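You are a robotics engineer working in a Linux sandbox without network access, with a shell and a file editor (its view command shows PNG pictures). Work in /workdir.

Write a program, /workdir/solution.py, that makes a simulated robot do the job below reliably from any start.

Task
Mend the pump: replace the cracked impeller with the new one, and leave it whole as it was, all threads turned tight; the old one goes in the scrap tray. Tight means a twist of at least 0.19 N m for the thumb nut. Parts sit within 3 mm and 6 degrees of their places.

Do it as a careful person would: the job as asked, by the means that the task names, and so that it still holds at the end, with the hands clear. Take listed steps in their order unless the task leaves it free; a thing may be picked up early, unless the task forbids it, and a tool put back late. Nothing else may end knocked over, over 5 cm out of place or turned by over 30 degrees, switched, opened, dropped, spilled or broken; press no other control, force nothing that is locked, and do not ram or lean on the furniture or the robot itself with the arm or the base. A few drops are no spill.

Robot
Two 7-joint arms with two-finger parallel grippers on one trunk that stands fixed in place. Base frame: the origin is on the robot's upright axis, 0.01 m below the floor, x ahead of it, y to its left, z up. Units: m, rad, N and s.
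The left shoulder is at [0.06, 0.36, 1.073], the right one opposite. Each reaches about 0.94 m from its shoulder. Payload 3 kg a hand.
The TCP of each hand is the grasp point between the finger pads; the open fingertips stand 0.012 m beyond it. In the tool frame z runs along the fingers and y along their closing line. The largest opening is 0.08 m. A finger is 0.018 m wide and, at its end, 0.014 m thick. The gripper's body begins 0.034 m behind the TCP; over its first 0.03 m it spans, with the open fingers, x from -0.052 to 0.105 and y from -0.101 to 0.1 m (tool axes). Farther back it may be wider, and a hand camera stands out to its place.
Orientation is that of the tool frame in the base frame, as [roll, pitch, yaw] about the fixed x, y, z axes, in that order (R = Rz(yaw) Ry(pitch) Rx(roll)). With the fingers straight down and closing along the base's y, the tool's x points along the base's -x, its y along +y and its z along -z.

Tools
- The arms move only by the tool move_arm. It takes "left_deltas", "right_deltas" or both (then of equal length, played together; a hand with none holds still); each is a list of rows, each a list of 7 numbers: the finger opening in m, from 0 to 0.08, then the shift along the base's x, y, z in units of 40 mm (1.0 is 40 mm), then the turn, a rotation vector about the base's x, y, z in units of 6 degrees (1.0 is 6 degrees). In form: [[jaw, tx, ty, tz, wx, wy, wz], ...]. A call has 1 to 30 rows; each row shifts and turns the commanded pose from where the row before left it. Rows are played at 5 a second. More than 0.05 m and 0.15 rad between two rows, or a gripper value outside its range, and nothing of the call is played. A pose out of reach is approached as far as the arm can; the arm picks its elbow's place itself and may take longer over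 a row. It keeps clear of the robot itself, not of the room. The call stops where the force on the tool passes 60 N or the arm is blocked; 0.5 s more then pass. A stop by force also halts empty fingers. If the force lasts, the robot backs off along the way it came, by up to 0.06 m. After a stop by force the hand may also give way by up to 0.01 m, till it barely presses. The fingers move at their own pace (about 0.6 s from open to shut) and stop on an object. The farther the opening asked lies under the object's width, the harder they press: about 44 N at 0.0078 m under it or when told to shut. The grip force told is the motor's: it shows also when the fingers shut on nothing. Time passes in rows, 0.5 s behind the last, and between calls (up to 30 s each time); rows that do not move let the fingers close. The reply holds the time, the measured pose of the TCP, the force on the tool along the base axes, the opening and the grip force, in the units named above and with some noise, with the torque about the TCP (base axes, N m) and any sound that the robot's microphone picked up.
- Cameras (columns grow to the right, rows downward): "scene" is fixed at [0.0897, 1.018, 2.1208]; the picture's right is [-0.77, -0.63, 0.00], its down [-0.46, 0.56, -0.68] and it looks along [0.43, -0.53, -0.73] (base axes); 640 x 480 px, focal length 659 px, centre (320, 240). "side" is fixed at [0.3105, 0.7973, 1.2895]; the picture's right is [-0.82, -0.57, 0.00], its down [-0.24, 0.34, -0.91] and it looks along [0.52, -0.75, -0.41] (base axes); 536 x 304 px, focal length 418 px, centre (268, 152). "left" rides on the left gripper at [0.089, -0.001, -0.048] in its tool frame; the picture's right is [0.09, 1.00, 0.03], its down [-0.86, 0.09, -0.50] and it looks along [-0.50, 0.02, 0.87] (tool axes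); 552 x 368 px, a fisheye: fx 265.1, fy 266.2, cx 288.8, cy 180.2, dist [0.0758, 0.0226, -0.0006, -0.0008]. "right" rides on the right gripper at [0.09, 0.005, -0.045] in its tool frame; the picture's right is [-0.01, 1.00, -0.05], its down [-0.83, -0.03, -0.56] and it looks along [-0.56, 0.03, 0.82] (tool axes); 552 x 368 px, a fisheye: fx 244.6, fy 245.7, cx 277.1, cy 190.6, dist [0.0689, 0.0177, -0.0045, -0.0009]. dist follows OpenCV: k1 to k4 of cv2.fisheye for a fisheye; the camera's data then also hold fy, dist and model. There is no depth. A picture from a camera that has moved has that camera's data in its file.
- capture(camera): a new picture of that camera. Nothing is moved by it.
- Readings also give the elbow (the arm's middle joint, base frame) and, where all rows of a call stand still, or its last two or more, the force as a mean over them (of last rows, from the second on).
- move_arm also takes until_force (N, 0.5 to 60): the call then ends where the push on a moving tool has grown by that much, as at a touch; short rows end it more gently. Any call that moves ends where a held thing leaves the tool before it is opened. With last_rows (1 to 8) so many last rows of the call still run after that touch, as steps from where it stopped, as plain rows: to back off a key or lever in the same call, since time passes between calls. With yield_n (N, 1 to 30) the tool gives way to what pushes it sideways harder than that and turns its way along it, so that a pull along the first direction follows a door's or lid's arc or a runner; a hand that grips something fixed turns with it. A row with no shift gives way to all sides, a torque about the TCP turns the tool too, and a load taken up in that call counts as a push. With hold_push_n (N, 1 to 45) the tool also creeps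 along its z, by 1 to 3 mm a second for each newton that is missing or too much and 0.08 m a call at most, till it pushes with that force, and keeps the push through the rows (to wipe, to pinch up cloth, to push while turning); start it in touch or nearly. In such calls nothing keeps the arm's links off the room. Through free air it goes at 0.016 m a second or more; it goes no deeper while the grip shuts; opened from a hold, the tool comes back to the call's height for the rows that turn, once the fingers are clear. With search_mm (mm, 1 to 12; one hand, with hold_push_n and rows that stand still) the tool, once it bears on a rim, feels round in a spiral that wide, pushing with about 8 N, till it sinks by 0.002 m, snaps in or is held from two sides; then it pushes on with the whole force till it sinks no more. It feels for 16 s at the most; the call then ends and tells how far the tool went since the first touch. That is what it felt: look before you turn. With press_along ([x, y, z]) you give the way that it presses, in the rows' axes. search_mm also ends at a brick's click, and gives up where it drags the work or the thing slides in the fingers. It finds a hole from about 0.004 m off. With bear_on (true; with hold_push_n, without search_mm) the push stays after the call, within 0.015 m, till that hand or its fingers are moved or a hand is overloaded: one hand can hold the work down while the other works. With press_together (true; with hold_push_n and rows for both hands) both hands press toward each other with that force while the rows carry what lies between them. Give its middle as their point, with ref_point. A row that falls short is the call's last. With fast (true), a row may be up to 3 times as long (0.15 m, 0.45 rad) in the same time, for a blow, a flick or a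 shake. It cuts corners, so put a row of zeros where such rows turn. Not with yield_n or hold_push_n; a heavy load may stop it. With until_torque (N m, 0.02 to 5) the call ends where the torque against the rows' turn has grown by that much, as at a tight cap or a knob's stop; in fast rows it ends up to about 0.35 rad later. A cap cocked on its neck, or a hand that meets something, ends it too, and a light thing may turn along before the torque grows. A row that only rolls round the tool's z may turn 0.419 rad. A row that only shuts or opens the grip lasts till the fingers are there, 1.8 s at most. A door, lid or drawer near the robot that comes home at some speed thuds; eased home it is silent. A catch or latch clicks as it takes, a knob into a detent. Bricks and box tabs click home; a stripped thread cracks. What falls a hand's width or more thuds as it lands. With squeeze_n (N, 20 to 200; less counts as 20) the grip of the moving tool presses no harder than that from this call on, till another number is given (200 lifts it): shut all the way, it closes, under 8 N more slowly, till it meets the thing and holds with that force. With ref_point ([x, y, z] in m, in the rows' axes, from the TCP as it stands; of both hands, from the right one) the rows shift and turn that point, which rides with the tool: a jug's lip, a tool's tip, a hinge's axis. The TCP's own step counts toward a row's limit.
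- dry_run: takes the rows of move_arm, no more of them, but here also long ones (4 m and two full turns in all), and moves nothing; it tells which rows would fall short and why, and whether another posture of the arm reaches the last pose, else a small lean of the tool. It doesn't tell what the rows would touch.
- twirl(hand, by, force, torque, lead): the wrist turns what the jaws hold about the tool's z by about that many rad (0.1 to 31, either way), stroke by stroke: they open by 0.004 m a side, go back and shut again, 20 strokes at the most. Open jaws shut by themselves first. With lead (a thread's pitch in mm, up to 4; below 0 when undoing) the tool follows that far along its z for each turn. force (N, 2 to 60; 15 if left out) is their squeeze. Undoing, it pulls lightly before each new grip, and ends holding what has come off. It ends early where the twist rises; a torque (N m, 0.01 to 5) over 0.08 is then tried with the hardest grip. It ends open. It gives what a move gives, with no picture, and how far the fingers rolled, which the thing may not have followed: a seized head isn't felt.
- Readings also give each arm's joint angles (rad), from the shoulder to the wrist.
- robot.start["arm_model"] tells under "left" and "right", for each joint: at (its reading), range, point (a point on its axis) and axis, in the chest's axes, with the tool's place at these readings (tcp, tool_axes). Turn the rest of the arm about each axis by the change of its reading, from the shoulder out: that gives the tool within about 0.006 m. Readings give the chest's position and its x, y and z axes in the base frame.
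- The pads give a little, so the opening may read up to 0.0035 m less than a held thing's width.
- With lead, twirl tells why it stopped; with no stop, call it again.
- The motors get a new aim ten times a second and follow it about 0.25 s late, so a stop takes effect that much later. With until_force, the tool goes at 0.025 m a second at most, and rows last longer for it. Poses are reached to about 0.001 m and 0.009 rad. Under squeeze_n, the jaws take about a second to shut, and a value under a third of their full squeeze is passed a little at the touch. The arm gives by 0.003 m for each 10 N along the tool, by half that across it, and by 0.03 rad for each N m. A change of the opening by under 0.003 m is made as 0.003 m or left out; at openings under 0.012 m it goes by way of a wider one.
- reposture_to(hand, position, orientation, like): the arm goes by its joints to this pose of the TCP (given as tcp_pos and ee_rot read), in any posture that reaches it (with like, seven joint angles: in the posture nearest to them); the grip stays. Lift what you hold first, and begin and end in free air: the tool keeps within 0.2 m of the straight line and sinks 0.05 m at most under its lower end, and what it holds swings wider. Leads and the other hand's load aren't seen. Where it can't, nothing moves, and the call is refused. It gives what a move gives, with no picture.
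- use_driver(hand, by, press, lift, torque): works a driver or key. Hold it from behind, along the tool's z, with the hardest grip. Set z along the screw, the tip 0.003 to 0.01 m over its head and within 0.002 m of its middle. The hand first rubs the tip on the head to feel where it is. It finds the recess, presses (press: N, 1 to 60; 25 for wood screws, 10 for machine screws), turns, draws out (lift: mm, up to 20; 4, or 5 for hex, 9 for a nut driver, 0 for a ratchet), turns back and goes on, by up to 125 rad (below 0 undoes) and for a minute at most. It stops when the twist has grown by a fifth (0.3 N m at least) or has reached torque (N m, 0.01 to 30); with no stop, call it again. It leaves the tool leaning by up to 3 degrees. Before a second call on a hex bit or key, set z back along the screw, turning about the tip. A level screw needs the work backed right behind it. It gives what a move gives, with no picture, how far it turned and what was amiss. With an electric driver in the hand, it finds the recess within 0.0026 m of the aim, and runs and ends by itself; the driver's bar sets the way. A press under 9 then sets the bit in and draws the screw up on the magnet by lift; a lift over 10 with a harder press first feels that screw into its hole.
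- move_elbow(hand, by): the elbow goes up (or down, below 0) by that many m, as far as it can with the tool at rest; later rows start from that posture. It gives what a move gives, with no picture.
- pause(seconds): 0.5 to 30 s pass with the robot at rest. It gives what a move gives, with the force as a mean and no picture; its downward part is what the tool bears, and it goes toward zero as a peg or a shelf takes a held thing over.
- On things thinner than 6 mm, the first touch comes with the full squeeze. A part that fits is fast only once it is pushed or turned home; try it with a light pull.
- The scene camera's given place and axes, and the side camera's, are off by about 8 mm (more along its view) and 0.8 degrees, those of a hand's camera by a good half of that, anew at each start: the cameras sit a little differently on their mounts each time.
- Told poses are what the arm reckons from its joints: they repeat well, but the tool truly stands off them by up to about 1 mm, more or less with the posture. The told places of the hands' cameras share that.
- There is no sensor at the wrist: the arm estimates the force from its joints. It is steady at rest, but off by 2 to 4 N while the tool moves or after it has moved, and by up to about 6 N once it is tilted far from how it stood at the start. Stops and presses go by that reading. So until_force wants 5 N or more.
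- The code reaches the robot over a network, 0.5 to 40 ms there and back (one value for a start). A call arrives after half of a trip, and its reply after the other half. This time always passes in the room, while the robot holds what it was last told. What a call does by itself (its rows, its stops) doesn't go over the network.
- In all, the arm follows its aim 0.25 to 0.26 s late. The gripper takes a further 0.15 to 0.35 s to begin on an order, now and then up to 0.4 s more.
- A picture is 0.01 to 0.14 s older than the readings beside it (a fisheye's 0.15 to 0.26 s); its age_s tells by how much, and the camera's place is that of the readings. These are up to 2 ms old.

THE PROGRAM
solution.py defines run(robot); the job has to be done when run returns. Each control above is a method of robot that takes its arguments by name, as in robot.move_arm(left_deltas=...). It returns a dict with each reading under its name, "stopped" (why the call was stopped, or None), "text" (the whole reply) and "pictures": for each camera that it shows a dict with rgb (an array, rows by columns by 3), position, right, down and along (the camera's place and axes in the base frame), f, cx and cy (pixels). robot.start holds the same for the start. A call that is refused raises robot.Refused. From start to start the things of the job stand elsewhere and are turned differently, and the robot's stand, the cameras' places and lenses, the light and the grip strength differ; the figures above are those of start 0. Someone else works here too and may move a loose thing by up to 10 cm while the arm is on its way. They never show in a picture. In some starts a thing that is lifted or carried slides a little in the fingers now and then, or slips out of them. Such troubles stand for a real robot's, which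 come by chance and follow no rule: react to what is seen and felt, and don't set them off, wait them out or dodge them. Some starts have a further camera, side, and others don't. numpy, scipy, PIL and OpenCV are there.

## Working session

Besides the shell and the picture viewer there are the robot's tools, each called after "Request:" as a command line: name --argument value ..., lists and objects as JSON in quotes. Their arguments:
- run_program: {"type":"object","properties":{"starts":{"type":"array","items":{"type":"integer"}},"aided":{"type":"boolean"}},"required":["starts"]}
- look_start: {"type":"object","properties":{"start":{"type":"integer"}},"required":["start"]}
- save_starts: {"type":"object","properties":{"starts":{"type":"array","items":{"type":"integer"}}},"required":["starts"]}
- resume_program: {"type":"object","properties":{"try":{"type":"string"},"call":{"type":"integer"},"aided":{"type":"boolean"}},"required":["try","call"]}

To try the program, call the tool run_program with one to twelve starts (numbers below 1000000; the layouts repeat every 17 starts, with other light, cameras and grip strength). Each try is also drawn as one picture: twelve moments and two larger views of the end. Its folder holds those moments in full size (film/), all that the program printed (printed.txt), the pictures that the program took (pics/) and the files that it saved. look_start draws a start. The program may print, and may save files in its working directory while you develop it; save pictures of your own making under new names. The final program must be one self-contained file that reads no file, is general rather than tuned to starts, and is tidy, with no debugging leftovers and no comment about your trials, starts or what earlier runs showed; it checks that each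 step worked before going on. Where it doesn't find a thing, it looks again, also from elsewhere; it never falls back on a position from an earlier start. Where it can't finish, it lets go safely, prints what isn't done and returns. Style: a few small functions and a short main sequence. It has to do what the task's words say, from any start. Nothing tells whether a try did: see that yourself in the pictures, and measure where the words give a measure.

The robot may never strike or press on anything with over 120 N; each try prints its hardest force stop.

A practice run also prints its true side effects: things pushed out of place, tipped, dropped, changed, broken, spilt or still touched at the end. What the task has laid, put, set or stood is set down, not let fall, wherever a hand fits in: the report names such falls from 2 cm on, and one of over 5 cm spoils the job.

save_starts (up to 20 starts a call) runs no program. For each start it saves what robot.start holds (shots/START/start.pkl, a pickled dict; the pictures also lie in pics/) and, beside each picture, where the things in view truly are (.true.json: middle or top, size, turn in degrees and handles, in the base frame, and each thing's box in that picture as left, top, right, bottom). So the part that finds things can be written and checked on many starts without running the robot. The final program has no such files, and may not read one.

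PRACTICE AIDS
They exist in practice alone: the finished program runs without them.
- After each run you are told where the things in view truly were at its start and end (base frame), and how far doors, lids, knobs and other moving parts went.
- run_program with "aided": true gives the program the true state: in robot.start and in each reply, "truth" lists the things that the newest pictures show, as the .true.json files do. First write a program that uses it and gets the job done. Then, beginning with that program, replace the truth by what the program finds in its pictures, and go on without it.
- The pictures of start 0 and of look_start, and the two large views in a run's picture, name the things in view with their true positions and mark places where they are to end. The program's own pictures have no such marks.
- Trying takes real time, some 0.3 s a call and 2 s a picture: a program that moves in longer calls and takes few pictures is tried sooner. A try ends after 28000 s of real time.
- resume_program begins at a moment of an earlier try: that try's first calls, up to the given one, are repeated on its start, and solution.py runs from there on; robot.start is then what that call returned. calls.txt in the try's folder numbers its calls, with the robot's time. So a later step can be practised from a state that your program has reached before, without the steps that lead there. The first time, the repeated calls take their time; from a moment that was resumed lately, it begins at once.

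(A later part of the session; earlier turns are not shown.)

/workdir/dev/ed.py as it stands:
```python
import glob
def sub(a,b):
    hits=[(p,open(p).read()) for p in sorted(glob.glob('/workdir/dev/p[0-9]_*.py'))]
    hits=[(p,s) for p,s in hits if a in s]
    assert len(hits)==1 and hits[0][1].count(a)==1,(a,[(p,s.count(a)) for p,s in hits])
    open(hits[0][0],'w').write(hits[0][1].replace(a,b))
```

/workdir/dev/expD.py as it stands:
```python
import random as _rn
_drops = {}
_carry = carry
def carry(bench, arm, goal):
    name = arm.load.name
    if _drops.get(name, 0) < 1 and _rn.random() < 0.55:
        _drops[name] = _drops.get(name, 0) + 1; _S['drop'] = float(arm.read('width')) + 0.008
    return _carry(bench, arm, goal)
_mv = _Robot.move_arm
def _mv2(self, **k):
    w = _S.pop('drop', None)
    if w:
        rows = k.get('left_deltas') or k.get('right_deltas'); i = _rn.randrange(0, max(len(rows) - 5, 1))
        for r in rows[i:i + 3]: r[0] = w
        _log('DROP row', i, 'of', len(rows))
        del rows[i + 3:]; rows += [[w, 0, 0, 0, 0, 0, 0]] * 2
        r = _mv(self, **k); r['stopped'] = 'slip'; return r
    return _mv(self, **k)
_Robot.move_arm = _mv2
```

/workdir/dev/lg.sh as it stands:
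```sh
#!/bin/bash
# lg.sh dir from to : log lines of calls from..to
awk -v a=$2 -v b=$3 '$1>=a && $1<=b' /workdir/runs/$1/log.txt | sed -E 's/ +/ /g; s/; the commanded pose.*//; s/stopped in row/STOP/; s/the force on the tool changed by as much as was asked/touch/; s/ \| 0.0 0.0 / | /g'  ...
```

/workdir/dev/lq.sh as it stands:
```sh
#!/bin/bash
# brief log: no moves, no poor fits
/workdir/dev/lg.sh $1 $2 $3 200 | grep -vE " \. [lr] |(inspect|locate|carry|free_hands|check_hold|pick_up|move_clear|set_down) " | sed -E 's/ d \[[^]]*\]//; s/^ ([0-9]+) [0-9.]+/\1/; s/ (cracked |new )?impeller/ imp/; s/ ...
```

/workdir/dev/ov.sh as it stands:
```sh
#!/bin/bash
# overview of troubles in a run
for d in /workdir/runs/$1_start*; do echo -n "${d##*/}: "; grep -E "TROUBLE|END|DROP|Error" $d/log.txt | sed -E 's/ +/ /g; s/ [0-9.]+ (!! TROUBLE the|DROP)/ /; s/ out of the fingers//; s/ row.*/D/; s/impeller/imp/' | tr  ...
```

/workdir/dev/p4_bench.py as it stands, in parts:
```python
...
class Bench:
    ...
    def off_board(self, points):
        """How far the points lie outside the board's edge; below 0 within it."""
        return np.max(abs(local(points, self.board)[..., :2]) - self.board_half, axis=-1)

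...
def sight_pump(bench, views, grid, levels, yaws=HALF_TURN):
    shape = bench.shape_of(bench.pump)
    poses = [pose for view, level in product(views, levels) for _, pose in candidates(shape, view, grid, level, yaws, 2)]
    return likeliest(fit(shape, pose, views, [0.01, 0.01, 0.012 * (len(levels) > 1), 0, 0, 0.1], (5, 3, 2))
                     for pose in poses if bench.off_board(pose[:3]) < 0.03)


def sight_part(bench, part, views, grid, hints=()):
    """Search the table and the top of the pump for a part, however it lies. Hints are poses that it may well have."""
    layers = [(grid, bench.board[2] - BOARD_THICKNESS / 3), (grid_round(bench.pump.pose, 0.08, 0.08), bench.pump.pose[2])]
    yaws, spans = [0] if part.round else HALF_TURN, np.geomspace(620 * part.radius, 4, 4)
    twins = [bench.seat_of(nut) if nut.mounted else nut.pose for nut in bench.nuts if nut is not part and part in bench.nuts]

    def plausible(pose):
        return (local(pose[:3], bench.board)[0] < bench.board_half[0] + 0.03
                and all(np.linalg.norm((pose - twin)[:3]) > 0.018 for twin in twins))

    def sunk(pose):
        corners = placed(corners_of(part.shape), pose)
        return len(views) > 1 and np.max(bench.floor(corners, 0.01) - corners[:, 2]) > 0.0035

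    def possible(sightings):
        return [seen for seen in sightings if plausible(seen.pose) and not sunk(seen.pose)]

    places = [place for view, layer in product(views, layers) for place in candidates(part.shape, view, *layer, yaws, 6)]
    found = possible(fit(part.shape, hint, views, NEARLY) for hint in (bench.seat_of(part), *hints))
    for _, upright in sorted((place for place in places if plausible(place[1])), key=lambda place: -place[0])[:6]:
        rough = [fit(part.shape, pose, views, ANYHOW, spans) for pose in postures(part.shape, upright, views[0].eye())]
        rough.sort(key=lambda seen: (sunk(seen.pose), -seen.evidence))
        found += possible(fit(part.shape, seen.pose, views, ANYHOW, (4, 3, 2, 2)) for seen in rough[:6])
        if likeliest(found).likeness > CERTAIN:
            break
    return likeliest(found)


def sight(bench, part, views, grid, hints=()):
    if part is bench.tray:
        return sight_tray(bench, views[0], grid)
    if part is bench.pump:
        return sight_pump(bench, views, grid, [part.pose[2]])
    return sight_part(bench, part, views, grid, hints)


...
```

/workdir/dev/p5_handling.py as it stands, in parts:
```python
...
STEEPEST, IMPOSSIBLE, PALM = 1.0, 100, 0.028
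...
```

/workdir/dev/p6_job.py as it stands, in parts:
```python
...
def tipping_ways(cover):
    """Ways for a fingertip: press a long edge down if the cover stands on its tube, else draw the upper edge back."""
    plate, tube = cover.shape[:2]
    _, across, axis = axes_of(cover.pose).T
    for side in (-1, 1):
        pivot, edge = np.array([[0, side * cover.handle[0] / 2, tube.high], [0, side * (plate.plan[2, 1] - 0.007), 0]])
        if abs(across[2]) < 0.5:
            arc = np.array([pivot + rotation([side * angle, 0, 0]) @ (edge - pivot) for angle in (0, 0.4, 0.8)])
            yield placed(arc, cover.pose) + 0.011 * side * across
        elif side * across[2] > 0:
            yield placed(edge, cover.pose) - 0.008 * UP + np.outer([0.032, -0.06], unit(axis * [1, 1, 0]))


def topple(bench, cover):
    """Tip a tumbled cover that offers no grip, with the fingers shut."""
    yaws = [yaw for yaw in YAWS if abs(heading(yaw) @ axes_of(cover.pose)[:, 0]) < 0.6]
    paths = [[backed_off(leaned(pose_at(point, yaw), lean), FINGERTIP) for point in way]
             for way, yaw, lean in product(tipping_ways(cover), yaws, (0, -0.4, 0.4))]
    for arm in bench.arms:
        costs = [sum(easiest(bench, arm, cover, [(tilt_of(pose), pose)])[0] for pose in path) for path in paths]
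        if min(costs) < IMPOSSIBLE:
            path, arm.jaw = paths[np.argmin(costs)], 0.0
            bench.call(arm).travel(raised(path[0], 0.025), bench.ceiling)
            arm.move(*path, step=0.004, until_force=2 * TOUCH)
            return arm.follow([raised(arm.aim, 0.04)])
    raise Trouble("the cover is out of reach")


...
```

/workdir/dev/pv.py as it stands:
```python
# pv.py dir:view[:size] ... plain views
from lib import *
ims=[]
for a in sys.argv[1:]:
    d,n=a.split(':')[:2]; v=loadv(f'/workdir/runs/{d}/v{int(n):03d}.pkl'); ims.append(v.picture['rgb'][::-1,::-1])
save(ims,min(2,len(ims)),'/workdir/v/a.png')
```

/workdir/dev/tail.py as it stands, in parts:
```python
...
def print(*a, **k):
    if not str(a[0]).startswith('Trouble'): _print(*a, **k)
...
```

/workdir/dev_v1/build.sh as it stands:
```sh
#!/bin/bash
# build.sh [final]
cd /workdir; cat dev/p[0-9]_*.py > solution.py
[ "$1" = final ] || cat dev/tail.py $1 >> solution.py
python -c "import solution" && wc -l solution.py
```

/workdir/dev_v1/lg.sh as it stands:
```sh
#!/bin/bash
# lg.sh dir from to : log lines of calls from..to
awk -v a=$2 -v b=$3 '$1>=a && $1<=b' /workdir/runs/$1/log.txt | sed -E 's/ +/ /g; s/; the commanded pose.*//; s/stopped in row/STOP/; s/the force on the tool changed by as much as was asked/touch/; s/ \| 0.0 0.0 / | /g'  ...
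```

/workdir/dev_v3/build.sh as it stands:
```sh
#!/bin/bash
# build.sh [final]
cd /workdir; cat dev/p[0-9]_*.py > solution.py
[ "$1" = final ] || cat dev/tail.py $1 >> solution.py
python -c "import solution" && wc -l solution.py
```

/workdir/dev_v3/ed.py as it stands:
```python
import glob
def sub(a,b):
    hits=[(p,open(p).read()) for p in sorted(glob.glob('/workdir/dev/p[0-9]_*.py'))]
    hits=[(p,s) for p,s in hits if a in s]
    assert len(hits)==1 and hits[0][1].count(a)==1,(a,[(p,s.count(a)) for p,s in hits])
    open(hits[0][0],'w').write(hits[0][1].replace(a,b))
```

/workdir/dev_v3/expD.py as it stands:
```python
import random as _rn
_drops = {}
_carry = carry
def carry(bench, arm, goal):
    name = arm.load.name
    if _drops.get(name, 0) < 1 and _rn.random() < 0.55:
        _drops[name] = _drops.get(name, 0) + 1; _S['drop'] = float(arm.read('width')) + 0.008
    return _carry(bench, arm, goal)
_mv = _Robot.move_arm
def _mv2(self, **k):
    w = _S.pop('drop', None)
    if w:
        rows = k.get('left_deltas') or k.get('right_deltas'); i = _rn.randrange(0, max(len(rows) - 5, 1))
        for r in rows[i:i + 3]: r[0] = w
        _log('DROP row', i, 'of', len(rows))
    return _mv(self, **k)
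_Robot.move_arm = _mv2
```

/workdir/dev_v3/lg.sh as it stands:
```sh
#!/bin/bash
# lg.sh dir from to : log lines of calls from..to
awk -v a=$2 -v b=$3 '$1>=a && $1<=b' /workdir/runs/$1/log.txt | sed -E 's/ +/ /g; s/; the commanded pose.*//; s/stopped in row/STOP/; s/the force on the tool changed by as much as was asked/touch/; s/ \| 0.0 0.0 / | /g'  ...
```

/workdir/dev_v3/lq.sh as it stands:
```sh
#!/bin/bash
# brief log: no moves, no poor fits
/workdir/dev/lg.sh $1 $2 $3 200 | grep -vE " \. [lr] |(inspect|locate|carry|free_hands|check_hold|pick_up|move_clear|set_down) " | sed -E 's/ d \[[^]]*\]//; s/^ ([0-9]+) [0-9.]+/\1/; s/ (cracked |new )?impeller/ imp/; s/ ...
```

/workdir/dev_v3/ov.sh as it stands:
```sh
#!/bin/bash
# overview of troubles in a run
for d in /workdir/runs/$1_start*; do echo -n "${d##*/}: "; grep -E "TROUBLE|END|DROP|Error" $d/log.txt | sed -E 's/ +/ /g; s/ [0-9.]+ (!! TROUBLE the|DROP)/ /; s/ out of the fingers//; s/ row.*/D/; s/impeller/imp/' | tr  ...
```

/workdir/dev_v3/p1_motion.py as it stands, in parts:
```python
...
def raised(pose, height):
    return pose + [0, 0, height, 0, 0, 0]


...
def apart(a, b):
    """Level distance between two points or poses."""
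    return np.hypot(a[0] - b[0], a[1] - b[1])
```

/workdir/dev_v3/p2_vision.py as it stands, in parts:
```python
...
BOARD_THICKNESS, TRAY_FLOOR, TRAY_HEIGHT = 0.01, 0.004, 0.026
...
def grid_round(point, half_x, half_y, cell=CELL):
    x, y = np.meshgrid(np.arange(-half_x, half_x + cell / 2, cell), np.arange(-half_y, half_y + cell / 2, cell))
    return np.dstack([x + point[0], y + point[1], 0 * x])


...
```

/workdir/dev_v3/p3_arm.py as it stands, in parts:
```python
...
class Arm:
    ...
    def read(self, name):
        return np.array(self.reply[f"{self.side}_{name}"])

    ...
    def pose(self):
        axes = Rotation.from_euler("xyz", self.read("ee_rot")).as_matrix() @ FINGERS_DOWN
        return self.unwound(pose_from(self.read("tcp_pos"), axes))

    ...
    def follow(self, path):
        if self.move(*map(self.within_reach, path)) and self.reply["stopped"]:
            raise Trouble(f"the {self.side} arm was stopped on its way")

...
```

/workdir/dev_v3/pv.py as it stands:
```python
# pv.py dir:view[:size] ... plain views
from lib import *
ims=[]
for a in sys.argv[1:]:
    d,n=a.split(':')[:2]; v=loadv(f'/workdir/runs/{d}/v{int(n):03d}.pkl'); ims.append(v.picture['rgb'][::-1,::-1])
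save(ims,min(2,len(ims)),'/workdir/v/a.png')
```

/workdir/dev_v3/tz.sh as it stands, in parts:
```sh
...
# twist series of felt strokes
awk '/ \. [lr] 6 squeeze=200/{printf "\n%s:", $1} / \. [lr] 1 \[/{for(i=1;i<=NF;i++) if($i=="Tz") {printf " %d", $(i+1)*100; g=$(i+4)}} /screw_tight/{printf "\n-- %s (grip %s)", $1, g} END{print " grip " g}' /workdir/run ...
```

```bash
cd /workdir/dev; python pv.py 024_start12:4 024_start12:5 024_start12:8 024_start12:14; ./lq.sh 024_start12 197 240 110 | grep -vE "^[0-9]+ fit|TRUE (nut|scrap|imp|drain)"; cat t17.py
```

```text
200 sight_part cover (v94 v95) ([556 271 852 | 23 -95 -75] 0.3159 -32.2)
204 sight_part cover (v96 v97) ([658 306 934 | 36 -146 -72] 0.3545 -10.51)
204 !! TROUBLE the cover can't be found
206 put_aside cover
209 sight_pump (v98) ([661 270 893 | -59] 0.9222 161.2)
213 sight_part cover (v99 v100) ([405 166 841 | -7 125 -86] 0.6757 82.7)
217 sight_part cover (v101 v102) ([405 166 841 | -7 125 -86] 0.6849 95.44)
217 best_grasp left cover -> [434 167 875 | -2 36 -86]
217 best_grasp left cover -> [434 167 875 | -2 36 -86]
220 close_on left cover [434 167 875 | -2 36 -86]
222 lower left -> 0.0004127
226 TRUE pump cover [436. 168. 850.] foot 0.801 yaw -87 tilt 126
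226 best_landing left cover -> (5.715 [472 77 862 | 25 -43 -59])
228 TRUE pump cover [510. 101. 872.] foot 0.827 yaw -59 tilt 40
229 lower left -> -0.001129
232 put_aside cover
234 TRUE pump cover [509. 101. 821.] foot 0.801 yaw -58 tilt 0
236 sight_part cover (v106 v107) ([509 100 800 | 0 0 -57] 0.7747 207.4)
236 best_grasp left cover -> [509 100 827 | 32]
236 END
# recall of sight_part on hard cases (tumbled or pale on the table) that are truly in view: t17.py [python patch expr]
from lib import *
import lib,time,collections
TN=lambda name:'thumb nut' if 'nut' in name else 'pump cover' if name=='cover' else name
def setup(d,name,ns):
    vs=[loadv(f'{d}/v{n:03d}.pkl') for n in ns]; b=bench_of(vs[-1])
    return vs,b,part_of(b,name),grid_round(vs[0].d['hand'],.14,.14) if len(ns)>1 else grid_round(b.board[:3] - [0.1, 0, 0], *(b.board_half + [0.18, 0.2]))
def cases():
    C=[]
    for d in sorted(glob.glob('/workdir/runs/01[579]*')+glob.glob('/workdir/runs/0[2-9]*')):
        cnt=collections.Counter()
        if not os.path.exists(d+'/log.txt'): continue
        for m in re.finditer(r'sight_part (.*?) \((v[\d v]+)\)',open(d+'/log.txt').read()):
            ns=[int(x[1:]) for x in m[2].split()]
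            try: vs,b,part,g=setup(d,m[1],ns)
            except Exception: continue
            if not vs[0].truth: break
            for t in tr(vs[0],TN(m[1])):
                c=np.array(t['centre']); hard=t['tilt']>15 or (m[1] in('cover','new impeller') and b.off_board(c)>-.02)
                if hard and all(v.shows(np.array([c+part.radius*.7*heading(a) for a in range(6)]),[]).all() and tr(v,TN(m[1])) for v in vs) and apart(g.reshape(-1,3).T,c).min()<.003:
                    k=(m[1],len(ns),*(c*100).round()); cnt[k]+=1
                    if cnt[k]<=2: C.append((d,m[1],ns,t))
    return C
if not os.path.exists('c17.pkl'): pickle.dump(cases(),open('c17.pkl','wb'))
C=[c for c in pickle.load(open('c17.pkl','rb')) if os.environ.get('W','') in c[1]]
src=''.join(open(f).read() for f in sorted(glob.glob('/workdir/dev/p[0-9]_*.py')))
for a,b in zip(sys.argv[1::2],sys.argv[2::2]): assert a in src,a; src=src.replace(a,b)
exec(src,lib.__dict__); from lib import *
def work(c):
    d,name,ns,t=c; vs,b,part,g=setup(d,name,ns); t0=time.process_time(); s=sight_part(b,part,vs,g)
    e=np.linalg.norm(t['centre']-placed(corners_of(part.shape)[:,2].max()/2*UP,s.pose))*1e3 if s.pose is not None else 999
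    ok=(e<5 and abs(t['tilt']-np.degrees(tilt_of(s.pose)))<12) if len(ns)>1 else e<30
    return ok,'%s:%s:%d%s@%d'%(name.split()[-1 if 'nut' in name else 0][:3],d.split('/')[-1].replace('_start','/')[1:],ns[0],'h'*(len(ns)==1),t['tilt'])+'~'*(int(e<30)),s.likeness,time.process_time()-t0
if __name__=="__main__":
  from multiprocessing import Pool
  R=Pool(2).map(work,C,1); print(sum(r[0] for r in R),'of',len(R),'cpu %.0f'%sum(r[3] for r in R),*[r[1] for r in R if not r[0]])
```

View /workdir/v/a.png

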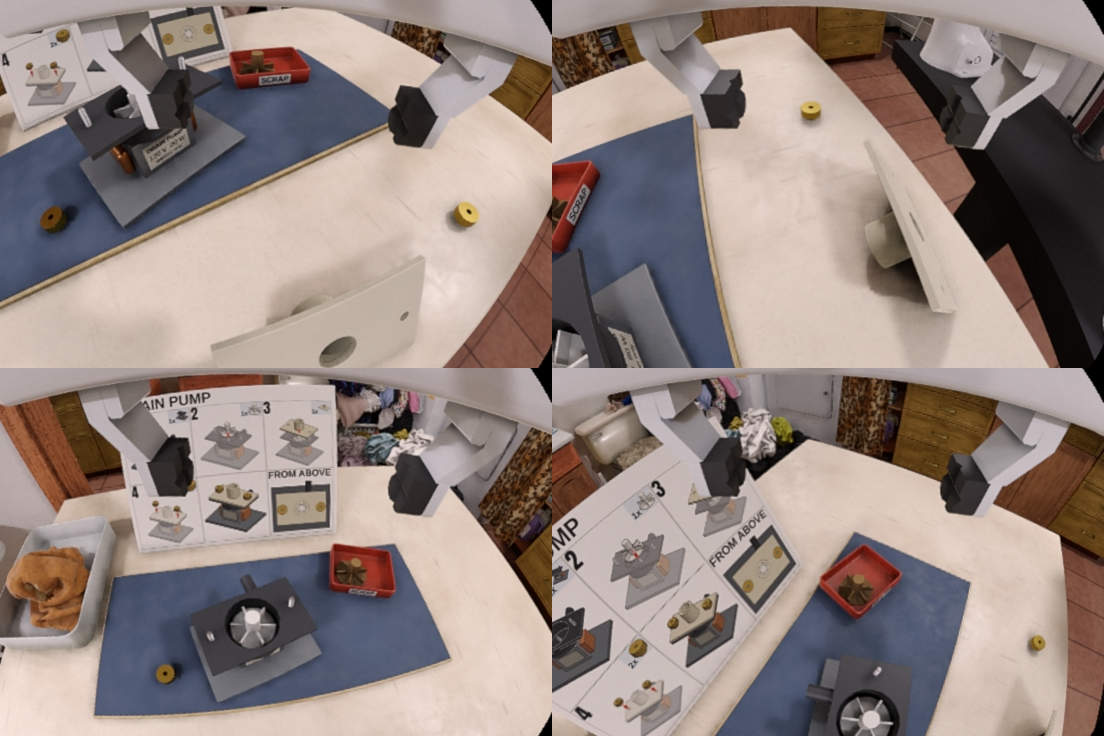

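```bash
cd /workdir/dev; rm c17.pkl; W=cover timeout 280 python t17.py; python - <<'E'
from ed import sub
sub("np.outer([0.032, -0.06]","np.outer([0.032, -0.045]")
sub('''product(tipping_ways(cover), yaws, (0, -0.4, 0.4))]''','''product(tipping_ways(cover), yaws, (0, -0.4, 0.4)) if bench.off_board(way[-1]) < 0.15]''')
sub("if min(costs) < IMPOSSIBLE:","if min(costs, default=IMPOSSIBLE) < IMPOSSIBLE:")
sub('''            return arm.follow([raised(arm.aim, 0.04)])''','''            cover.pose = cover.pose + 0.7 * (path[-1] - path[0]) * [1, 1, 0, 0, 0, 0]
            return arm.follow([raised(arm.aim, 0.04)])''')
sub('''    """Search the table and the top of the pump for a part, however it lies. Hints are poses that it may well have."""
    layers = [(grid, bench.board[2] - BOARD_THICKNESS / 3), (grid_round(bench.pump.pose, 0.08, 0.08), bench.pump.pose[2])]
''','''    """Search the table for a part, however it lies, and the top of the pump if one of the hinted poses is near it."""
    layers = [(grid, bench.board[2] - BOARD_THICKNESS / 3)]
    if any(apart(hint, bench.pump.pose) < 0.11 for hint in hints):
        layers.append((grid_round(bench.pump.pose, 0.08, 0.08), bench.pump.pose[2]))
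''')
s=open('t17.py').read().replace("s=sight_part(b,part,vs,g)","s=sight_part(b,part,vs,g,[vs[0].d['hand']]*(len(vs)>1))"); open('t17.py','w').write(s)
E
W=cover timeout 280 python t17.py
```

```text
47 of 51 cpu 344 cov:21/223:75h@123 cov:21/223:92@123 cov:24/12:22h@126 cov:24/12:42h@126
47 of 51 cpu 322 cov:21/223:75h@123 cov:21/223:92@123 cov:24/12:22h@126 cov:24/12:42h@126
```

```bash
cd /workdir/dev; python - <<'E'
from ed import sub
sub("0.012 * (len(levels) > 1)","0.012 * (np.ptp(levels) > 0.01)")
sub("return sight_pump(bench, views, grid, [part.pose[2]])","return sight_pump(bench, views, grid, part.pose[2] + np.array([0, -0.003, 0.003]))")
s=open('expD.py').read().replace("_rn.random() < 0.55","_rn.random() < (0.25 if 'nut' in name else 0.75)"); open('expD.py','w').write(s)
E
./build.sh dev/expD.py
```

```text
1477 solution.py
```

Request:
run_program --starts '[1,6,12,16,7,9,10,2,5,11,15,0]' --aided true

```text
start 1: the program ran to its end; ended at 1200 s after 694 calls; force stops 0; side effects: none; picture: runs/026_start1/film.png
truly, at the start (base frame, m): drain pump middle [0.704, 0.273, 0.847], turned -51.0 degrees; new impeller middle [0.649, 0.066, 0.816], turned 11.0 degrees; pump cover middle [0.7, 0.269, 0.896], turned -51.0 degrees; thumb nut middle [0.667, 0.31, 0.891], turned -51.0 degrees; thumb nut middle [0.732, 0.228, 0.891], turned -51.0 degrees; scrap tray top [0.748, 0.051, 0.802], turned -86.0 degrees; scrap tray middle [0.748, 0.051, 0.811], turned -86.0 degrees; blue work board middle [0.676, 0.241, 0.794], turned -80.0 degrees
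truly, at the end (base frame, m): drain pump middle [0.704, 0.271, 0.847], turned -50.0 degrees; new impeller middle [0.7, 0.267, 0.875], turned 113.0 degrees; pump cover middle [0.701, 0.267, 0.896], turned -50.0 degrees; thumb nut middle [0.666, 0.307, 0.891], turned 78.0 degrees; thumb nut middle [0.733, 0.227, 0.891], turned 137.0 degrees; cracked impeller middle [0.778, 0.058, 0.831], turned 124.0 degrees; scrap tray top [0.749, 0.051, 0.802], turned -86.0 degrees
The pump is mended.

start 6: the program ran to its end; ended at 909 s after 469 calls; force stops 0; side effects: none; picture: runs/026_start6/film.png
truly, at the start (base frame, m): drain pump middle [0.778, 0.219, 0.802], turned -114.0 degrees; new impeller middle [0.773, 0.007, 0.77], turned -2.0 degrees; pump cover middle [0.772, 0.221, 0.851], turned -114.0 degrees; thumb nut middle [0.795, 0.271, 0.846], turned -114.0 degrees; thumb nut middle [0.75, 0.171, 0.846], turned -114.0 degrees; scrap tray top [0.884, 0.029, 0.756], turned 85.0 degrees
truly, at the end (base frame, m): drain pump middle [0.777, 0.219, 0.802], turned -115.0 degrees; new impeller middle [0.772, 0.221, 0.829], turned 13.0 degrees; pump cover middle [0.773, 0.221, 0.851], turned -115.0 degrees; thumb nut middle [0.795, 0.271, 0.846], turned 27.0 degrees; thumb nut middle [0.749, 0.172, 0.846], turned 50.0 degrees; cracked impeller middle [0.868, 0.034, 0.774], turned -123.0 degrees; scrap tray top [0.884, 0.028, 0.756], turned 85.0 degrees
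The pump is mended.

start 12: the program ran to its end; ended at 1322 s after 835 calls; force stops 0; side effects: none; picture: runs/026_start12/film.png
truly, at the start (base frame, m): drain pump middle [0.668, 0.273, 0.862], turned -59.0 degrees; new impeller middle [0.586, 0.038, 0.825], turned 133.0 degrees; pump cover middle [0.662, 0.27, 0.913], turned -59.0 degrees; thumb nut middle [0.633, 0.319, 0.908], turned -59.0 degrees; thumb nut middle [0.692, 0.222, 0.908], turned -59.0 degrees; scrap tray top [0.809, 0.085, 0.815], turned -95.0 degrees; scrap tray middle [0.809, 0.085, 0.824], turned -95.0 degrees; blue work board middle [0.701, 0.246, 0.806], turned -76.0 degrees
truly, at the end (base frame, m): drain pump middle [0.668, 0.273, 0.862], turned -60.0 degrees; new impeller middle [0.662, 0.27, 0.89], turned -138.0 degrees; pump cover middle [0.663, 0.269, 0.913], turned -60.0 degrees; thumb nut middle [0.634, 0.319, 0.908], turned 46.0 degrees; thumb nut middle [0.691, 0.221, 0.908], turned 81.0 degrees; cracked impeller middle [0.805, 0.103, 0.833], turned -80.0 degrees; scrap tray top [0.809, 0.085, 0.815], turned -95.0 degrees
The pump is mended.

start 16: the program ran to its end; ended at 1165 s after 691 calls; force stops 0; side effects: none; picture: runs/026_start16/film.png
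truly, at the start (base frame, m): drain pump middle [0.855, 0.247, 0.766], turned -98.0 degrees; new impeller middle [0.722, 0.124, 0.734], turned 91.0 degrees; pump cover middle [0.85, 0.247, 0.817], turned -98.0 degrees; thumb nut middle [0.857, 0.297, 0.812], turned -98.0 degrees; thumb nut middle [0.843, 0.198, 0.812], turned -98.0 degrees; scrap tray top [0.886, -0.064, 0.72], turned -152.0 degrees
truly, at the end (base frame, m): drain pump middle [0.855, 0.246, 0.766], turned -98.0 degrees; new impeller middle [0.85, 0.246, 0.795], turned 71.0 degrees; pump cover middle [0.851, 0.247, 0.817], turned -98.0 degrees; thumb nut middle [0.857, 0.296, 0.812], turned -127.0 degrees; thumb nut middle [0.843, 0.198, 0.812], turned -131.0 degrees; cracked impeller middle [0.87, -0.073, 0.738], turned -140.0 degrees; scrap tray top [0.886, -0.064, 0.72], turned -152.0 degrees
The pump is mended.

start 7: the program ran to its end; ended at 1125 s after 624 calls; force stops 0; side effects: none; picture: runs/026_start7/film.png
truly, at the start (base frame, m): drain pump middle [0.794, 0.323, 0.802], turned -101.0 degrees; new impeller middle [0.653, 0.006, 0.76], turned -162.0 degrees; pump cover middle [0.788, 0.324, 0.853], turned -101.0 degrees; thumb nut middle [0.799, 0.38, 0.848], turned -101.0 degrees; thumb nut middle [0.778, 0.269, 0.848], turned -101.0 degrees; scrap tray top [0.831, 0.13, 0.756], turned 15.0 degrees
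truly, at the end (base frame, m): drain pump middle [0.792, 0.326, 0.802], turned -101.0 degrees; new impeller middle [0.786, 0.327, 0.831], turned -154.0 degrees; pump cover middle [0.787, 0.327, 0.853], turned -101.0 degrees; thumb nut middle [0.796, 0.383, 0.848], turned 45.0 degrees; thumb nut middle [0.776, 0.271, 0.848], turned 177.0 degrees; cracked impeller middle [0.812, 0.133, 0.774], turned -104.0 degrees; scrap tray top [0.832, 0.13, 0.756], turned 15.0 degrees
The pump is mended.

start 9: the program ran to its end; ended at 893 s after 475 calls; force stops 0; side effects: none; picture: runs/026_start9/film.png
truly, at the start (base frame, m): drain pump middle [0.768, -0.013, 0.851], turned -73.0 degrees; new impeller middle [0.656, -0.246, 0.818], turned -167.0 degrees; pump cover middle [0.763, -0.014, 0.902], turned -73.0 degrees; thumb nut middle [0.748, 0.036, 0.897], turned -73.0 degrees; thumb nut middle [0.778, -0.064, 0.897], turned -73.0 degrees; scrap tray top [0.807, -0.249, 0.803], turned -102.0 degrees; scrap tray middle [0.807, -0.249, 0.811], turned -102.0 degrees
truly, at the end (base frame, m): drain pump middle [0.767, -0.013, 0.851], turned -73.0 degrees; new impeller middle [0.763, -0.014, 0.879], turned 165.0 degrees; pump cover middle [0.763, -0.014, 0.902], turned -73.0 degrees; thumb nut middle [0.747, 0.036, 0.897], turned 76.0 degrees; thumb nut middle [0.777, -0.064, 0.897], turned 84.0 degrees; cracked impeller middle [0.807, -0.245, 0.822], turned -32.0 degrees; scrap tray top [0.807, -0.248, 0.803], turned -102.0 degrees
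The pump is mended.

start 10: the program ran to its end; ended at 310 s after 133 calls; force stops 0; side effects: none; picture: runs/026_start10/film.png
truly, at the start (base frame, m): drain pump middle [0.809, -0.068, 0.786], turned -60.0 degrees; new impeller middle [0.74, -0.265, 0.756], turned 158.0 degrees; pump cover middle [0.804, -0.071, 0.835], turned -60.0 degrees; thumb nut middle [0.78, -0.028, 0.83], turned -60.0 degrees; thumb nut middle [0.829, -0.114, 0.83], turned -60.0 degrees; scrap tray top [0.94, -0.296, 0.742], turned -157.0 degrees; orange t-shirt middle [0.839, 0.335, 0.764], its own corners (two of the hem, then the upper outer ends) [[0.862, 0.258, 0.733], [0.837, 0.327, 0.733], [0.924, 0.405, 0.733], [0.777, 0.264, 0.733]], the middle of its top edge [0.842, 0.422, 0.737], 20% lying open
truly, at the end (base frame, m): drain pump middle [0.793, -0.024, 0.786], turned 46.0 degrees; new impeller middle [0.74, -0.266, 0.756], turned 158.0 degrees; pump cover middle [0.798, -0.027, 0.835], turned 46.0 degrees; thumb nut middle [0.762, -0.063, 0.835], turned 11.0 degrees; thumb nut middle [0.831, 0.009, 0.83], turned 46.0 degrees; scrap tray top [0.94, -0.296, 0.742], turned -157.0 degrees
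Not done: put aside (left nut), put aside (right nut), put aside (cover), mount (new impeller), mount (cover), mount (left nut), mount (right nut), scrap (cracked impeller), put back (pump).

start 2: the program ran to its end; ended at 1158 s after 645 calls; force stops 0; side effects: none; picture: runs/026_start2/film.png
truly, at the start (base frame, m): drain pump middle [0.804, 0.262, 0.837], turned -119.0 degrees; new impeller middle [0.655, 0.153, 0.796], turned 49.0 degrees; pump cover middle [0.8, 0.264, 0.886], turned -119.0 degrees; thumb nut middle [0.823, 0.307, 0.881], turned -119.0 degrees; thumb nut middle [0.776, 0.221, 0.881], turned -119.0 degrees; scrap tray top [0.91, 0.036, 0.792], turned 116.0 degrees
truly, at the end (base frame, m): drain pump middle [0.804, 0.263, 0.837], turned -119.0 degrees; new impeller middle [0.799, 0.265, 0.864], turned -51.0 degrees; pump cover middle [0.8, 0.265, 0.886], turned -118.0 degrees; thumb nut middle [0.823, 0.308, 0.881], turned 83.0 degrees; thumb nut middle [0.776, 0.222, 0.881], turned 76.0 degrees; cracked impeller middle [0.882, 0.056, 0.81], turned 5.0 degrees; scrap tray top [0.91, 0.036, 0.792], turned 116.0 degrees
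The pump is mended.

start 5: the program ran to its end; ended at 1345 s after 672 calls; force stops 0; side effects: none; picture: runs/026_start5/film.png
truly, at the start (base frame, m): drain pump middle [0.765, 0.057, 0.853], turned -113.0 degrees; new impeller middle [0.608, -0.065, 0.822], turned 151.0 degrees; pump cover middle [0.76, 0.059, 0.902], turned -113.0 degrees; thumb nut middle [0.78, 0.107, 0.896], turned -113.0 degrees; thumb nut middle [0.739, 0.012, 0.896], turned -113.0 degrees; scrap tray top [0.759, -0.205, 0.809], turned 56.0 degrees; scrap tray middle [0.759, -0.205, 0.818], turned 56.0 degrees; blue work board middle [0.747, -0.023, 0.8], turned -100.0 degrees
truly, at the end (base frame, m): drain pump middle [0.765, 0.059, 0.853], turned -111.0 degrees; new impeller middle [0.76, 0.061, 0.88], turned 143.0 degrees; pump cover middle [0.76, 0.061, 0.902], turned 69.0 degrees; thumb nut middle [0.778, 0.109, 0.896], turned -172.0 degrees; thumb nut middle [0.741, 0.012, 0.896], turned -166.0 degrees; cracked impeller middle [0.754, -0.201, 0.827], turned 150.0 degrees; scrap tray top [0.76, -0.205, 0.809], turned 56.0 degrees
The pump is mended.

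start 11: the program ran to its end; ended at 613 s after 281 calls; force stops 0; side effects: none; picture: runs/026_start11/film.png
truly, at the start (base frame, m): drain pump middle [0.735, 0.276, 0.78], turned -98.0 degrees; new impeller middle [0.736, 0.052, 0.749], turned -40.0 degrees; pump cover middle [0.73, 0.277, 0.829], turned -98.0 degrees; thumb nut middle [0.737, 0.327, 0.824], turned -98.0 degrees; thumb nut middle [0.723, 0.227, 0.824], turned -98.0 degrees; scrap tray top [0.87, -0.043, 0.735], turned -141.0 degrees; scrap tray middle [0.87, -0.043, 0.744], turned -141.0 degrees; blue work board middle [0.792, 0.157, 0.726], turned -84.0 degrees
truly, at the end (base frame, m): drain pump middle [0.743, 0.27, 0.78], turned -89.0 degrees; new impeller middle [0.738, 0.27, 0.808], turned 69.0 degrees; pump cover middle [0.509, 0.124, 0.74], turned -93.0 degrees; thumb nut middle [0.614, 0.292, 0.73], turned 126.0 degrees; thumb nut middle [0.603, 0.223, 0.73], turned 159.0 degrees; cracked impeller middle [0.836, -0.048, 0.753], turned -112.0 degrees; scrap tray top [0.87, -0.043, 0.735], turned -141.0 degrees
Not done: mount (cover), mount (left nut), mount (right nut), scrap (cracked impeller), put back (pump).

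start 15: the program ran to its end; ended at 1057 s after 570 calls; force stops 0; side effects: none; picture: runs/026_start15/film.png
truly, at the start (base frame, m): drain pump middle [0.796, 0.253, 0.833], turned -56.0 degrees; new impeller middle [0.686, 0.119, 0.802], turned -41.0 degrees; pump cover middle [0.791, 0.25, 0.883], turned -56.0 degrees; thumb nut middle [0.761, 0.294, 0.877], turned -56.0 degrees; thumb nut middle [0.821, 0.206, 0.877], turned -56.0 degrees; scrap tray top [0.872, 0.092, 0.788], turned 111.0 degrees; blue work board middle [0.758, 0.259, 0.778], turned -77.0 degrees
truly, at the end (base frame, m): drain pump middle [0.796, 0.252, 0.833], turned -56.0 degrees; new impeller middle [0.791, 0.249, 0.861], turned -95.0 degrees; pump cover middle [0.792, 0.249, 0.883], turned -56.0 degrees; thumb nut middle [0.761, 0.293, 0.877], turned -12.0 degrees; thumb nut middle [0.821, 0.205, 0.877], turned -169.0 degrees; cracked impeller middle [0.862, 0.088, 0.806], turned -67.0 degrees; scrap tray top [0.873, 0.092, 0.788], turned 111.0 degrees
The pump is mended.

start 0: the program ran to its end; ended at 1956 s after 1190 calls; force stops 0; side effects: none; picture: runs/026_start0/film.png
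truly, at the start (base frame, m): drain pump middle [0.82, 0.305, 0.81], turned -104.0 degrees; new impeller middle [0.767, 0.035, 0.779], turned -75.0 degrees; pump cover middle [0.815, 0.306, 0.859], turned -104.0 degrees; thumb nut middle [0.828, 0.357, 0.854], turned -104.0 degrees; thumb nut middle [0.802, 0.256, 0.854], turned -104.0 degrees; scrap tray top [0.869, -0.025, 0.765], turned 166.0 degrees
truly, at the end (base frame, m): drain pump middle [0.817, 0.296, 0.81], turned -106.0 degrees; new impeller middle [0.811, 0.298, 0.837], turned -63.0 degrees; pump cover middle [0.813, 0.297, 0.859], turned -106.0 degrees; thumb nut middle [0.826, 0.347, 0.854], turned -62.0 degrees; thumb nut middle [0.797, 0.247, 0.854], turned -98.0 degrees; cracked impeller middle [0.876, -0.011, 0.782], turned 34.0 degrees; scrap tray top [0.867, -0.028, 0.765], turned 166.0 degrees
The pump is mended.
```

```bash
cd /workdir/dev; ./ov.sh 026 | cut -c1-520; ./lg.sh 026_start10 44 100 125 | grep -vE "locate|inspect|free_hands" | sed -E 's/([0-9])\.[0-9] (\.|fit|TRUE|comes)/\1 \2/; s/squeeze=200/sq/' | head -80
```

```text
026_start0:  111 right nut slipped; 132 D; 133 right nut slipped; 143 right nut is out of reach; 149 right nut is out of reach; 155 right nut is out of reach; 161 right nut is out of reach; 167 right nut is out of reach; 180 D; 181 cover slipped; 206 D; 207 cracked imp slipped; 226 cracked imp seems to have moved; 261 cracked imp seems to have moved; 296 cracked imp seems to have moved; 330 cracked imp seems to have moved; 364 cracked imp seems to have moved; 424 D; 425 left nut slipped;1051 cracked imp seems to ha
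026_start1:  66 D; 67 left nut slipped; 150 D; 151 cover slipped; 193 D; 194 cracked imp slipped; 242 D; 243 new imp slipped; 694 1200.4 END cpu 75;
026_start10:  74 fingers lost the left nut; 86 right arm doesn't reach its goal; 96 right arm doesn't reach its goal; 106 right arm doesn't reach its goal; 116 right arm doesn't reach its goal; 126 right arm doesn't reach its goal; 133 309.7 END cpu 22;
026_start11:  58 D; 59 left nut slipped; 118 right nut slipped; 137 D; 138 cover slipped; 186 D; 187 new imp slipped; 200 new imp seems to have moved; 241 pump isn't where it was; 245 556.5 !! TROUBLE something is in the way of the cover; 249 562.4 !! TROUBLE something is in the way of the cover; 253 568.2 !! TROUBLE something is in the way of the cover; 257 574.0 !! TROUBLE something is in the way of the cover; 261 579.8 !! TROUBLE something is in the way of the cover; 265 585.7 !! TROUBLE something is in the way 
026_start12:  78 D; 79 left nut slipped; 160 D; 161 cover slipped; 222 D; 223 new imp slipped; 551 D; 552 right nut slipped; 835 1322.4 END cpu 81;
026_start15:  117 D; 118 cover slipped; 166 D; 167 new imp slipped; 379 D; 380 right nut slipped; 570 1057.3 END cpu 59;
026_start16:  154 D; 155 cracked imp slipped; 253 D; 254 cover slipped; 691 1164.5 END cpu 50;
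026_start2:  142 D; 143 cracked imp slipped; 159 cracked imp is out of reach; 167 cracked imp is out of reach; 175 cracked imp is out of reach; 183 cracked imp is out of reach; 191 cracked imp is out of reach; 206 D; 207 new imp slipped; 254 D; 255 cover slipped; 645 1158.0 END cpu 71;
026_start5:  115 D; 116 cover slipped; 193 D; 194 cracked imp slipped; 217 cracked imp isn't between the fingers; 344 D; 345 left nut slipped; 672 1345.3 END cpu 193;
026_start6:  116 D; 117 cover slipped; 180 D; 181 new imp slipped; 469 908.5 END cpu 68;
026_start7:  72 D; 73 left nut slipped; 154 D; 155 right nut slipped; 191 D; 192 cover slipped; 213 D; 214 cracked imp slipped; 258 D; 259 new imp slipped; 624 1124.8 END cpu 79;
026_start9:  129 D; 130 cover slipped; 155 D; 156 cracked imp slipped; 475 892.6 END cpu 36;
 44 101 . r 18 [751.3 -39.2 896.8] F [ 3.5 -1.3 0.9] Tz -0.08 w 79.9 0.1 
 45 101 TRUE cracked impeller [776. -82. 814.] foot 0.796 yaw -60.0 tilt 0
 45 101 fit (v14) [776.4 -83.0 816.1 | -60.0] d [0.3 -0.2 0.0] L 0.90
 45 101 fit (v14) [751.3 -39.7 822.0 | -60.0] d [-0.1 0.0 0.0] L 0.86
 45 101.7 move_clear left nut right
 45 101.7 take_off left nut
 46 104 . r 6 [751.1 -39.8 871.7] F [ 1.9 -1.3 -0.8] Tz 0.13 w 33.2 0.1 
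 46 104.1 close_on right left nut [751.3 -39.7 841.4 | 120.0]
 47 105 . r 2 until_f=18 [751.1 -39.8 871.9] F [ 2. -1.3 -0.8] Tz 0.14 w 33.2 0.1 
 48 108 . r 17 until_f=6 [751.4 -40.1 841.8] F [ 2.5 -0.8 1.9] Tz 0.22 w 33.2 0.0 
 48 108.9 lower right -> 0.0003862
 49 109 . r 2 until_f=18 [751.3 -40.1 841.9] F [ 2.6 -0.8 2. ] Tz 0.22 w 33.2 0.0 
 50 111 . r 1 sq [751.2 -40.1 841.9] F [-2.4 -4.4 4.9] Tz 0.17 w 23.5 38.8 
 50 111.0 unscrew right left nut [751.3 -39.7 841.4 | 120.0]
 51 113 . r 8 [750.7 -40.1 842.1] F [ 3.1 -3.2 2.1] Tz -0.11 w 23.5 39.6 
 52 123 . r 30 sq [750.3 -39.9 842.5] F [0. 0. 0.8] Tz -0.07 w 23.0 38.9 
 53 124 . r 3 [750.3 -39.9 842.5] F [ 1.5 0.5 -7.4] Tz -0.06 w 23.0 38.6 
 53 124 comes_free right 4.9 -> False
 54 125 . r 2 [750.3 -39.9 842.5] F [-0.4 -0.4 -0.1] Tz -0.07 w 23.0 39.2 
 55 135 . r 30 sq [750.5 -39.9 841.6] F [-0.8 0.2 -1.2] Tz -0.01 w 23.5 39.0 
 56 136 . r 3 [750.5 -39.9 841.6] F [ 0.7 0.8 -8.4] Tz 0.01 w 23.5 38.7 
 56 136 comes_free right 4.9 -> False
 57 138 . r 2 [750.5 -39.9 841.6] F [-0.4 0. -1.2] Tz 0.0 w 23.5 39.4 
 58 147 . r 30 sq [750.4 -40.0 843.5] F [-0.3 -0.3 1.1] Tz 0.2 w 23.0 39.1 
 59 149 . r 4 [750.3 -40.0 843.5] F [ 3.3 0.7 -7.7] Tz 0.2 w 23.0 39.1 
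 59 149 comes_free right 4.9 -> False
 60 150 . r 2 [750.2 -40.0 843.5] F [ 0.1 -1.3 1. ] Tz 0.2 w 23.0 39.0 
 61 160 . r 30 sq [750.3 -39.5 841.9] F [2.7 3.5 1.2] Tz -0.03 w 23.2 38.6 
 62 161 . r 3 [750.1 -39.7 841.9] F [-2.6 -1. -5.4] Tz 0.04 w 23.2 39.3 
 62 161 comes_free right 4.9 -> False
 63 162 . r 2 [750.1 -39.6 841.9] F [-5. -2.8 0.6] Tz 0.04 w 23.2 38.6 
 64 172 . r 30 sq [750.4 -39.6 842.3] F [-1.5 -2. 0.3] Tz 0.05 w 23.5 39.6 
 65 173 . r 3 [749.9 -39.8 842.3] F [-0.1 0.3 -8.2] Tz 0.05 w 23.5 39.1 
 65 173 comes_free right 4.9 -> False
 66 174 . r 2 [750.0 -39.8 842.3] F [-3. -2.4 -1.1] Tz -0.04 w 23.5 39.2 
 67 184 . r 30 sq [749.3 -39.6 842.2] F [-3.2 -0.2 -1.2] Tz 0.12 w 23.2 39.6 
 68 185 . r 3 [749.3 -39.6 842.2] F [-1.9 1.4 -7.9] Tz 0.13 w 23.0 39.4 
 68 185 comes_free right 4.9 -> False
 69 186 . r 2 [749.3 -39.6 842.2] F [-0.8 0.2 -1.4] Tz 0.12 w 23.0 38.6 
 70 196 . r 30 sq [749.7 -39.7 842.2] F [ 1.9 -0.1 2.1] Tz 0.13 w 23.5 38.7 
 71 197 . r 3 [749.5 -39.6 845.3] F [ 1.4 -0.4 0.1] Tz 0.03 w 23.5 39.0 
 72 198 . r 3 until_f=8 [749.6 -39.5 848.3] F [ 0.9 -0.8 -2. ] Tz -0.06 w 23.5 39.8 
 72 198 comes_free right 4.9 -> False
 73 199 . r 2 [749.5 -39.7 841.6] F [-0.8 0.1 -1. ] Tz 0.21 w 23.5 39.0 
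 74 209 . r 30 sq [747.9 -37.5 842.2] F [-3.4 3.7 1.1] Tz 0.02 w 0.0 27.6 
 74 209.3 !! TROUBLE the fingers lost the left nut
 75 210 . r 1 sq [747.4 -35.2 842.5] F [-2.4 3.4 1. ] Tz 0.02 w 7.6 0.1 
 76 211 . r 2 [749.9 -39.9 861.5] F [1. 0.4 0.9] Tz 0.13 w 8.1 0.1 
 77 213 . r 6 [749.8 -39.6 887.2] F [ 1.1 0.2 -0.1] Tz 0.13 w 8.1 0.1 
 78 215 . l 6 [419.7 480.0 1163.2] F [ 0.6 0.3 -0.4] Tz 0.0 w 79.9 0.1 
 78 215.1 put_aside left nut
 79 221 . r 25 [775.9 -83.1 897.1] F [0.2 0.7 0. ] Tz 0.18 w 79.9 0.0 
 80 221 TRUE drain pump [793. -24. 786.] foot 0.738 yaw 46.0 tilt 0
 80 221 TRUE pump cover [798. -27. 835.] foot 0.816 yaw 46.0 tilt 0
 80 221 TRUE thumb nut [762. -63. 835.] foot 0.827 yaw 11.0 tilt 0
 80 221 TRUE thumb nut [831. 9. 830.] foot 0.822 yaw 46.0 tilt 0
 80 221.7 sight_pump (v15) ([798.1 -27.8 816.1 | -133.5] 0.6217 100.7) cpu 1
 81 226 . r 13 [789.4 -31.7 909.5] F [ 1.6 -2.2 1.6] Tz 0.26 w 79.9 0.0 
 82 226.1 sight_pump (v16) ([798.1 -28.1 816.1 | -133.4] 0.6277 108.8) cpu 1
 83 231 . r 16 [775.3 -18.8 979.2] F [ 0.8 -1.6 -0.3] Tz -0.09 w 79.9 0.0 
 84 231 TRUE cracked impeller [797. -27. 814.] foot 0.796 yaw 45.0 tilt 0
 84 231 fit (v17) [798.2 -27.8 816.1 | -133.7] d [0.1 0.3 0.0] L 0.86
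 84 231 fit (v17) [831.8 7.9 821.8 | -133.7] d [-1.0 -0.4 -0.1] L 0.79
 84 231.1 move_clear left nut right
 84 231.1 take_off left nut
 85 233 . r 8 [783.0 -15.4 871.9] F [-0.2 -0.1 0.2] Tz -0.04 w 33.5 0.0 
 85 233.8 close_on right left nut [831.8 7.9 841.4 | 46.3]
 86 234 . r 7 until_f=18 [789.0 -12.2 871.4] F [-0.6 -0.3 1.9] Tz 0.12 w 33.5 0.1 right hand out of reach, approached as fa
 86 234.9 !! TROUBLE the right arm doesn't reach its goal
 87 236 . r 1 sq [789.1 -12.2 871.5] F [-0.5 -0.3 1.8] Tz 0.11 w 41.6 0.0 
 88 236 . r 2 [784.9 -14.7 892.3] F [-0.1 0.1 -0.2] Tz -0.09 w 41.6 0.0 
 89 238 . r 6 [784.8 -14.6 892.0] F [-0.2 0. -0.4] Tz -0.09 w 41.6 0.1 
 90 240 . l 6 [419.7 480.0 1163.2] F [ 0.9 1.3 -0.6] Tz 0.01 w 79.9 0.1 
 90 240.3 put_aside left nut
 91 242 . r 8 [790.8 -31.7 909.1] F [ 0.7 -0.3 0.9] Tz 0.17 w 79.7 0.1 
 92 242.9 sight_pump (v18) ([798.3 -27.8 816.1 | -133.4] 0.7956 167) cpu 1
 93 246 . r 9 [776.3 -18.9 979.4] F [ 2.3 -0.1 -1.4] Tz 0.05 w 79.7 0.1 
 94 246 fit (v19) [798.0 -27.7 816.1 | -133.7] d [-0.3 0.1 0.0] L 0.86
 94 246 fit (v19) [831.4 8.0 821.8 | -133.7] d [-1.1 -0.4 -0.1] L 0.90
 94 246.5 move_clear left nut right
```

```bash
cd /workdir; cat > dev/pull2.py <<'E'
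import glob,re,sys,numpy as np
free=[];thr=[]
P=lambda l:np.array(re.search(r'\[(.*?)\] F',l)[1].split(),float); F=lambda l:float(re.search(r'F \[(.*?)\]',l)[1].split()[2])
for f in sorted(glob.glob('runs/0*_start*/log.txt')):
    if f[5:8]<'019': continue
    L=open(f).read().split('\n')
    for i,l in enumerate(L):
        if ' unscrew ' in l: pre,post,n=F(L[i-2]),F(L[i-1]),0; 
        if 'comes_free' in l:
            n+=1
            if 'until_f' in L[i-1]:
                free.append((F(L[i-1]),F(L[i-1])-pre,F(L[i-1])-post,n))
                if 'False' in l: print('FALSE',f[5:-8],l.split()[0],pre,post,[(P(x)[2],F(x)) for x in L[i-3:i]],'STOP'*('stopped' in L[i-1]))
            else: thr.append((F(L[i-1]),F(L[i-1])-pre,F(L[i-1])-post))
    # pump displacement across each unscrew
    last=None;ctx=''
    for l in L:
        if 'TRUE drain pump [' in l:
            c=np.array(re.search(r'\[(.*?)\]',l)[1].split(),float); y=float(re.search(r'yaw (\S+)',l)[1])
            if last is not None and 'shift' not in ctx and (np.linalg.norm(c-last[0])>4 or abs(y-last[1])>3): print('MOVED',f[5:-8],l.split()[0],ctx,(c-last[0])[:2],y-last[1])
            last=c,y;ctx=''
        for k in ('unscrew','screw_tight','shift_pump','insert'):
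            if ' %s '%k in l: ctx+=' %s@%s'%(k[:5],l.split()[0])
np.set_printoptions(precision=1,suppress=True)
print(len(free),np.percentile(free,[0,2,50,98,100],axis=0).T); print(len(thr),np.percentile(thr,[0,2,50,98,100],axis=0).T)
E
python dev/pull2.py
```

```text
MOVED 019_start106 124  unscr@49 unscr@94 [-5.  0.] -1.0
MOVED 019_start107 292  unscr@34 unscr@73 inser@155 inser@178 inser@201 screw@210 [-1.  4.] 2.0
MOVED 019_start113 434  inser@161 inser@187 inser@244 screw@250 inser@343 screw@352 [-6. -3.] -5.0
MOVED 021_start20 143  unscr@48 unscr@98 [31. -7.] 43.0
MOVED 021_start20 304  unscr@166 unscr@260 unscr@280 [-6. -1.] -4.0
MOVED 021_start291 215  unscr@120 [-4. -1.] 2.0
FALSE 022_start211 119 2.1 5.3 [(np.float64(858.9), 0.9), (np.float64(861.2), -1.5), (np.float64(864.7), -2.4)] 
FALSE 022_start211 123 2.1 5.3 [(np.float64(857.7), -1.0), (np.float64(860.5), -3.2), (np.float64(863.0), -3.4)] 
FALSE 022_start211 127 2.1 5.3 [(np.float64(858.0), 0.3), (np.float64(860.6), -2.3), (np.float64(863.8), -1.6)] 
FALSE 022_start211 131 2.1 5.3 [(np.float64(858.2), 0.4), (np.float64(860.8), -2.3), (np.float64(862.5), -3.1)] 
FALSE 022_start211 135 2.1 5.3 [(np.float64(858.2), -0.6), (np.float64(861.0), -2.1), (np.float64(864.3), -3.0)] 
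MOVED 026_start0 117  [ -5. -11.] -2.0
FALSE 026_start10 72 2.0 4.9 [(np.float64(842.2), 2.1), (np.float64(845.3), 0.1), (np.float64(848.3), -2.0)] 
MOVED 026_start10 80  unscr@50 [13. 55.] 106.0
MOVED 026_start11 241  unscr@34 unscr@93 inser@186 inser@217 inser@239 [ 8. -6.] 9.0
MOVED 026_start16 668  unscr@48 unscr@90 inser@230 inser@253 inser@275 inser@301 screw@311 inser@489 screw@498 [-3. -3.] -1.0
104 [[-3.8 -3.1 -0.8  1.   2.3]
 [-5.5 -5.1 -1.8  1.   2.6]
 [-8.7 -8.3 -2.3  0.5  1. ]
 [ 1.   1.   8.  10.  12. ]]
650 [[-10.7  -9.4  -6.   -0.6   4.1]
 [-11.5 -10.4  -6.8  -1.4   1.4]
 [-13.7 -12.   -7.4  -2.3   1.2]]
```

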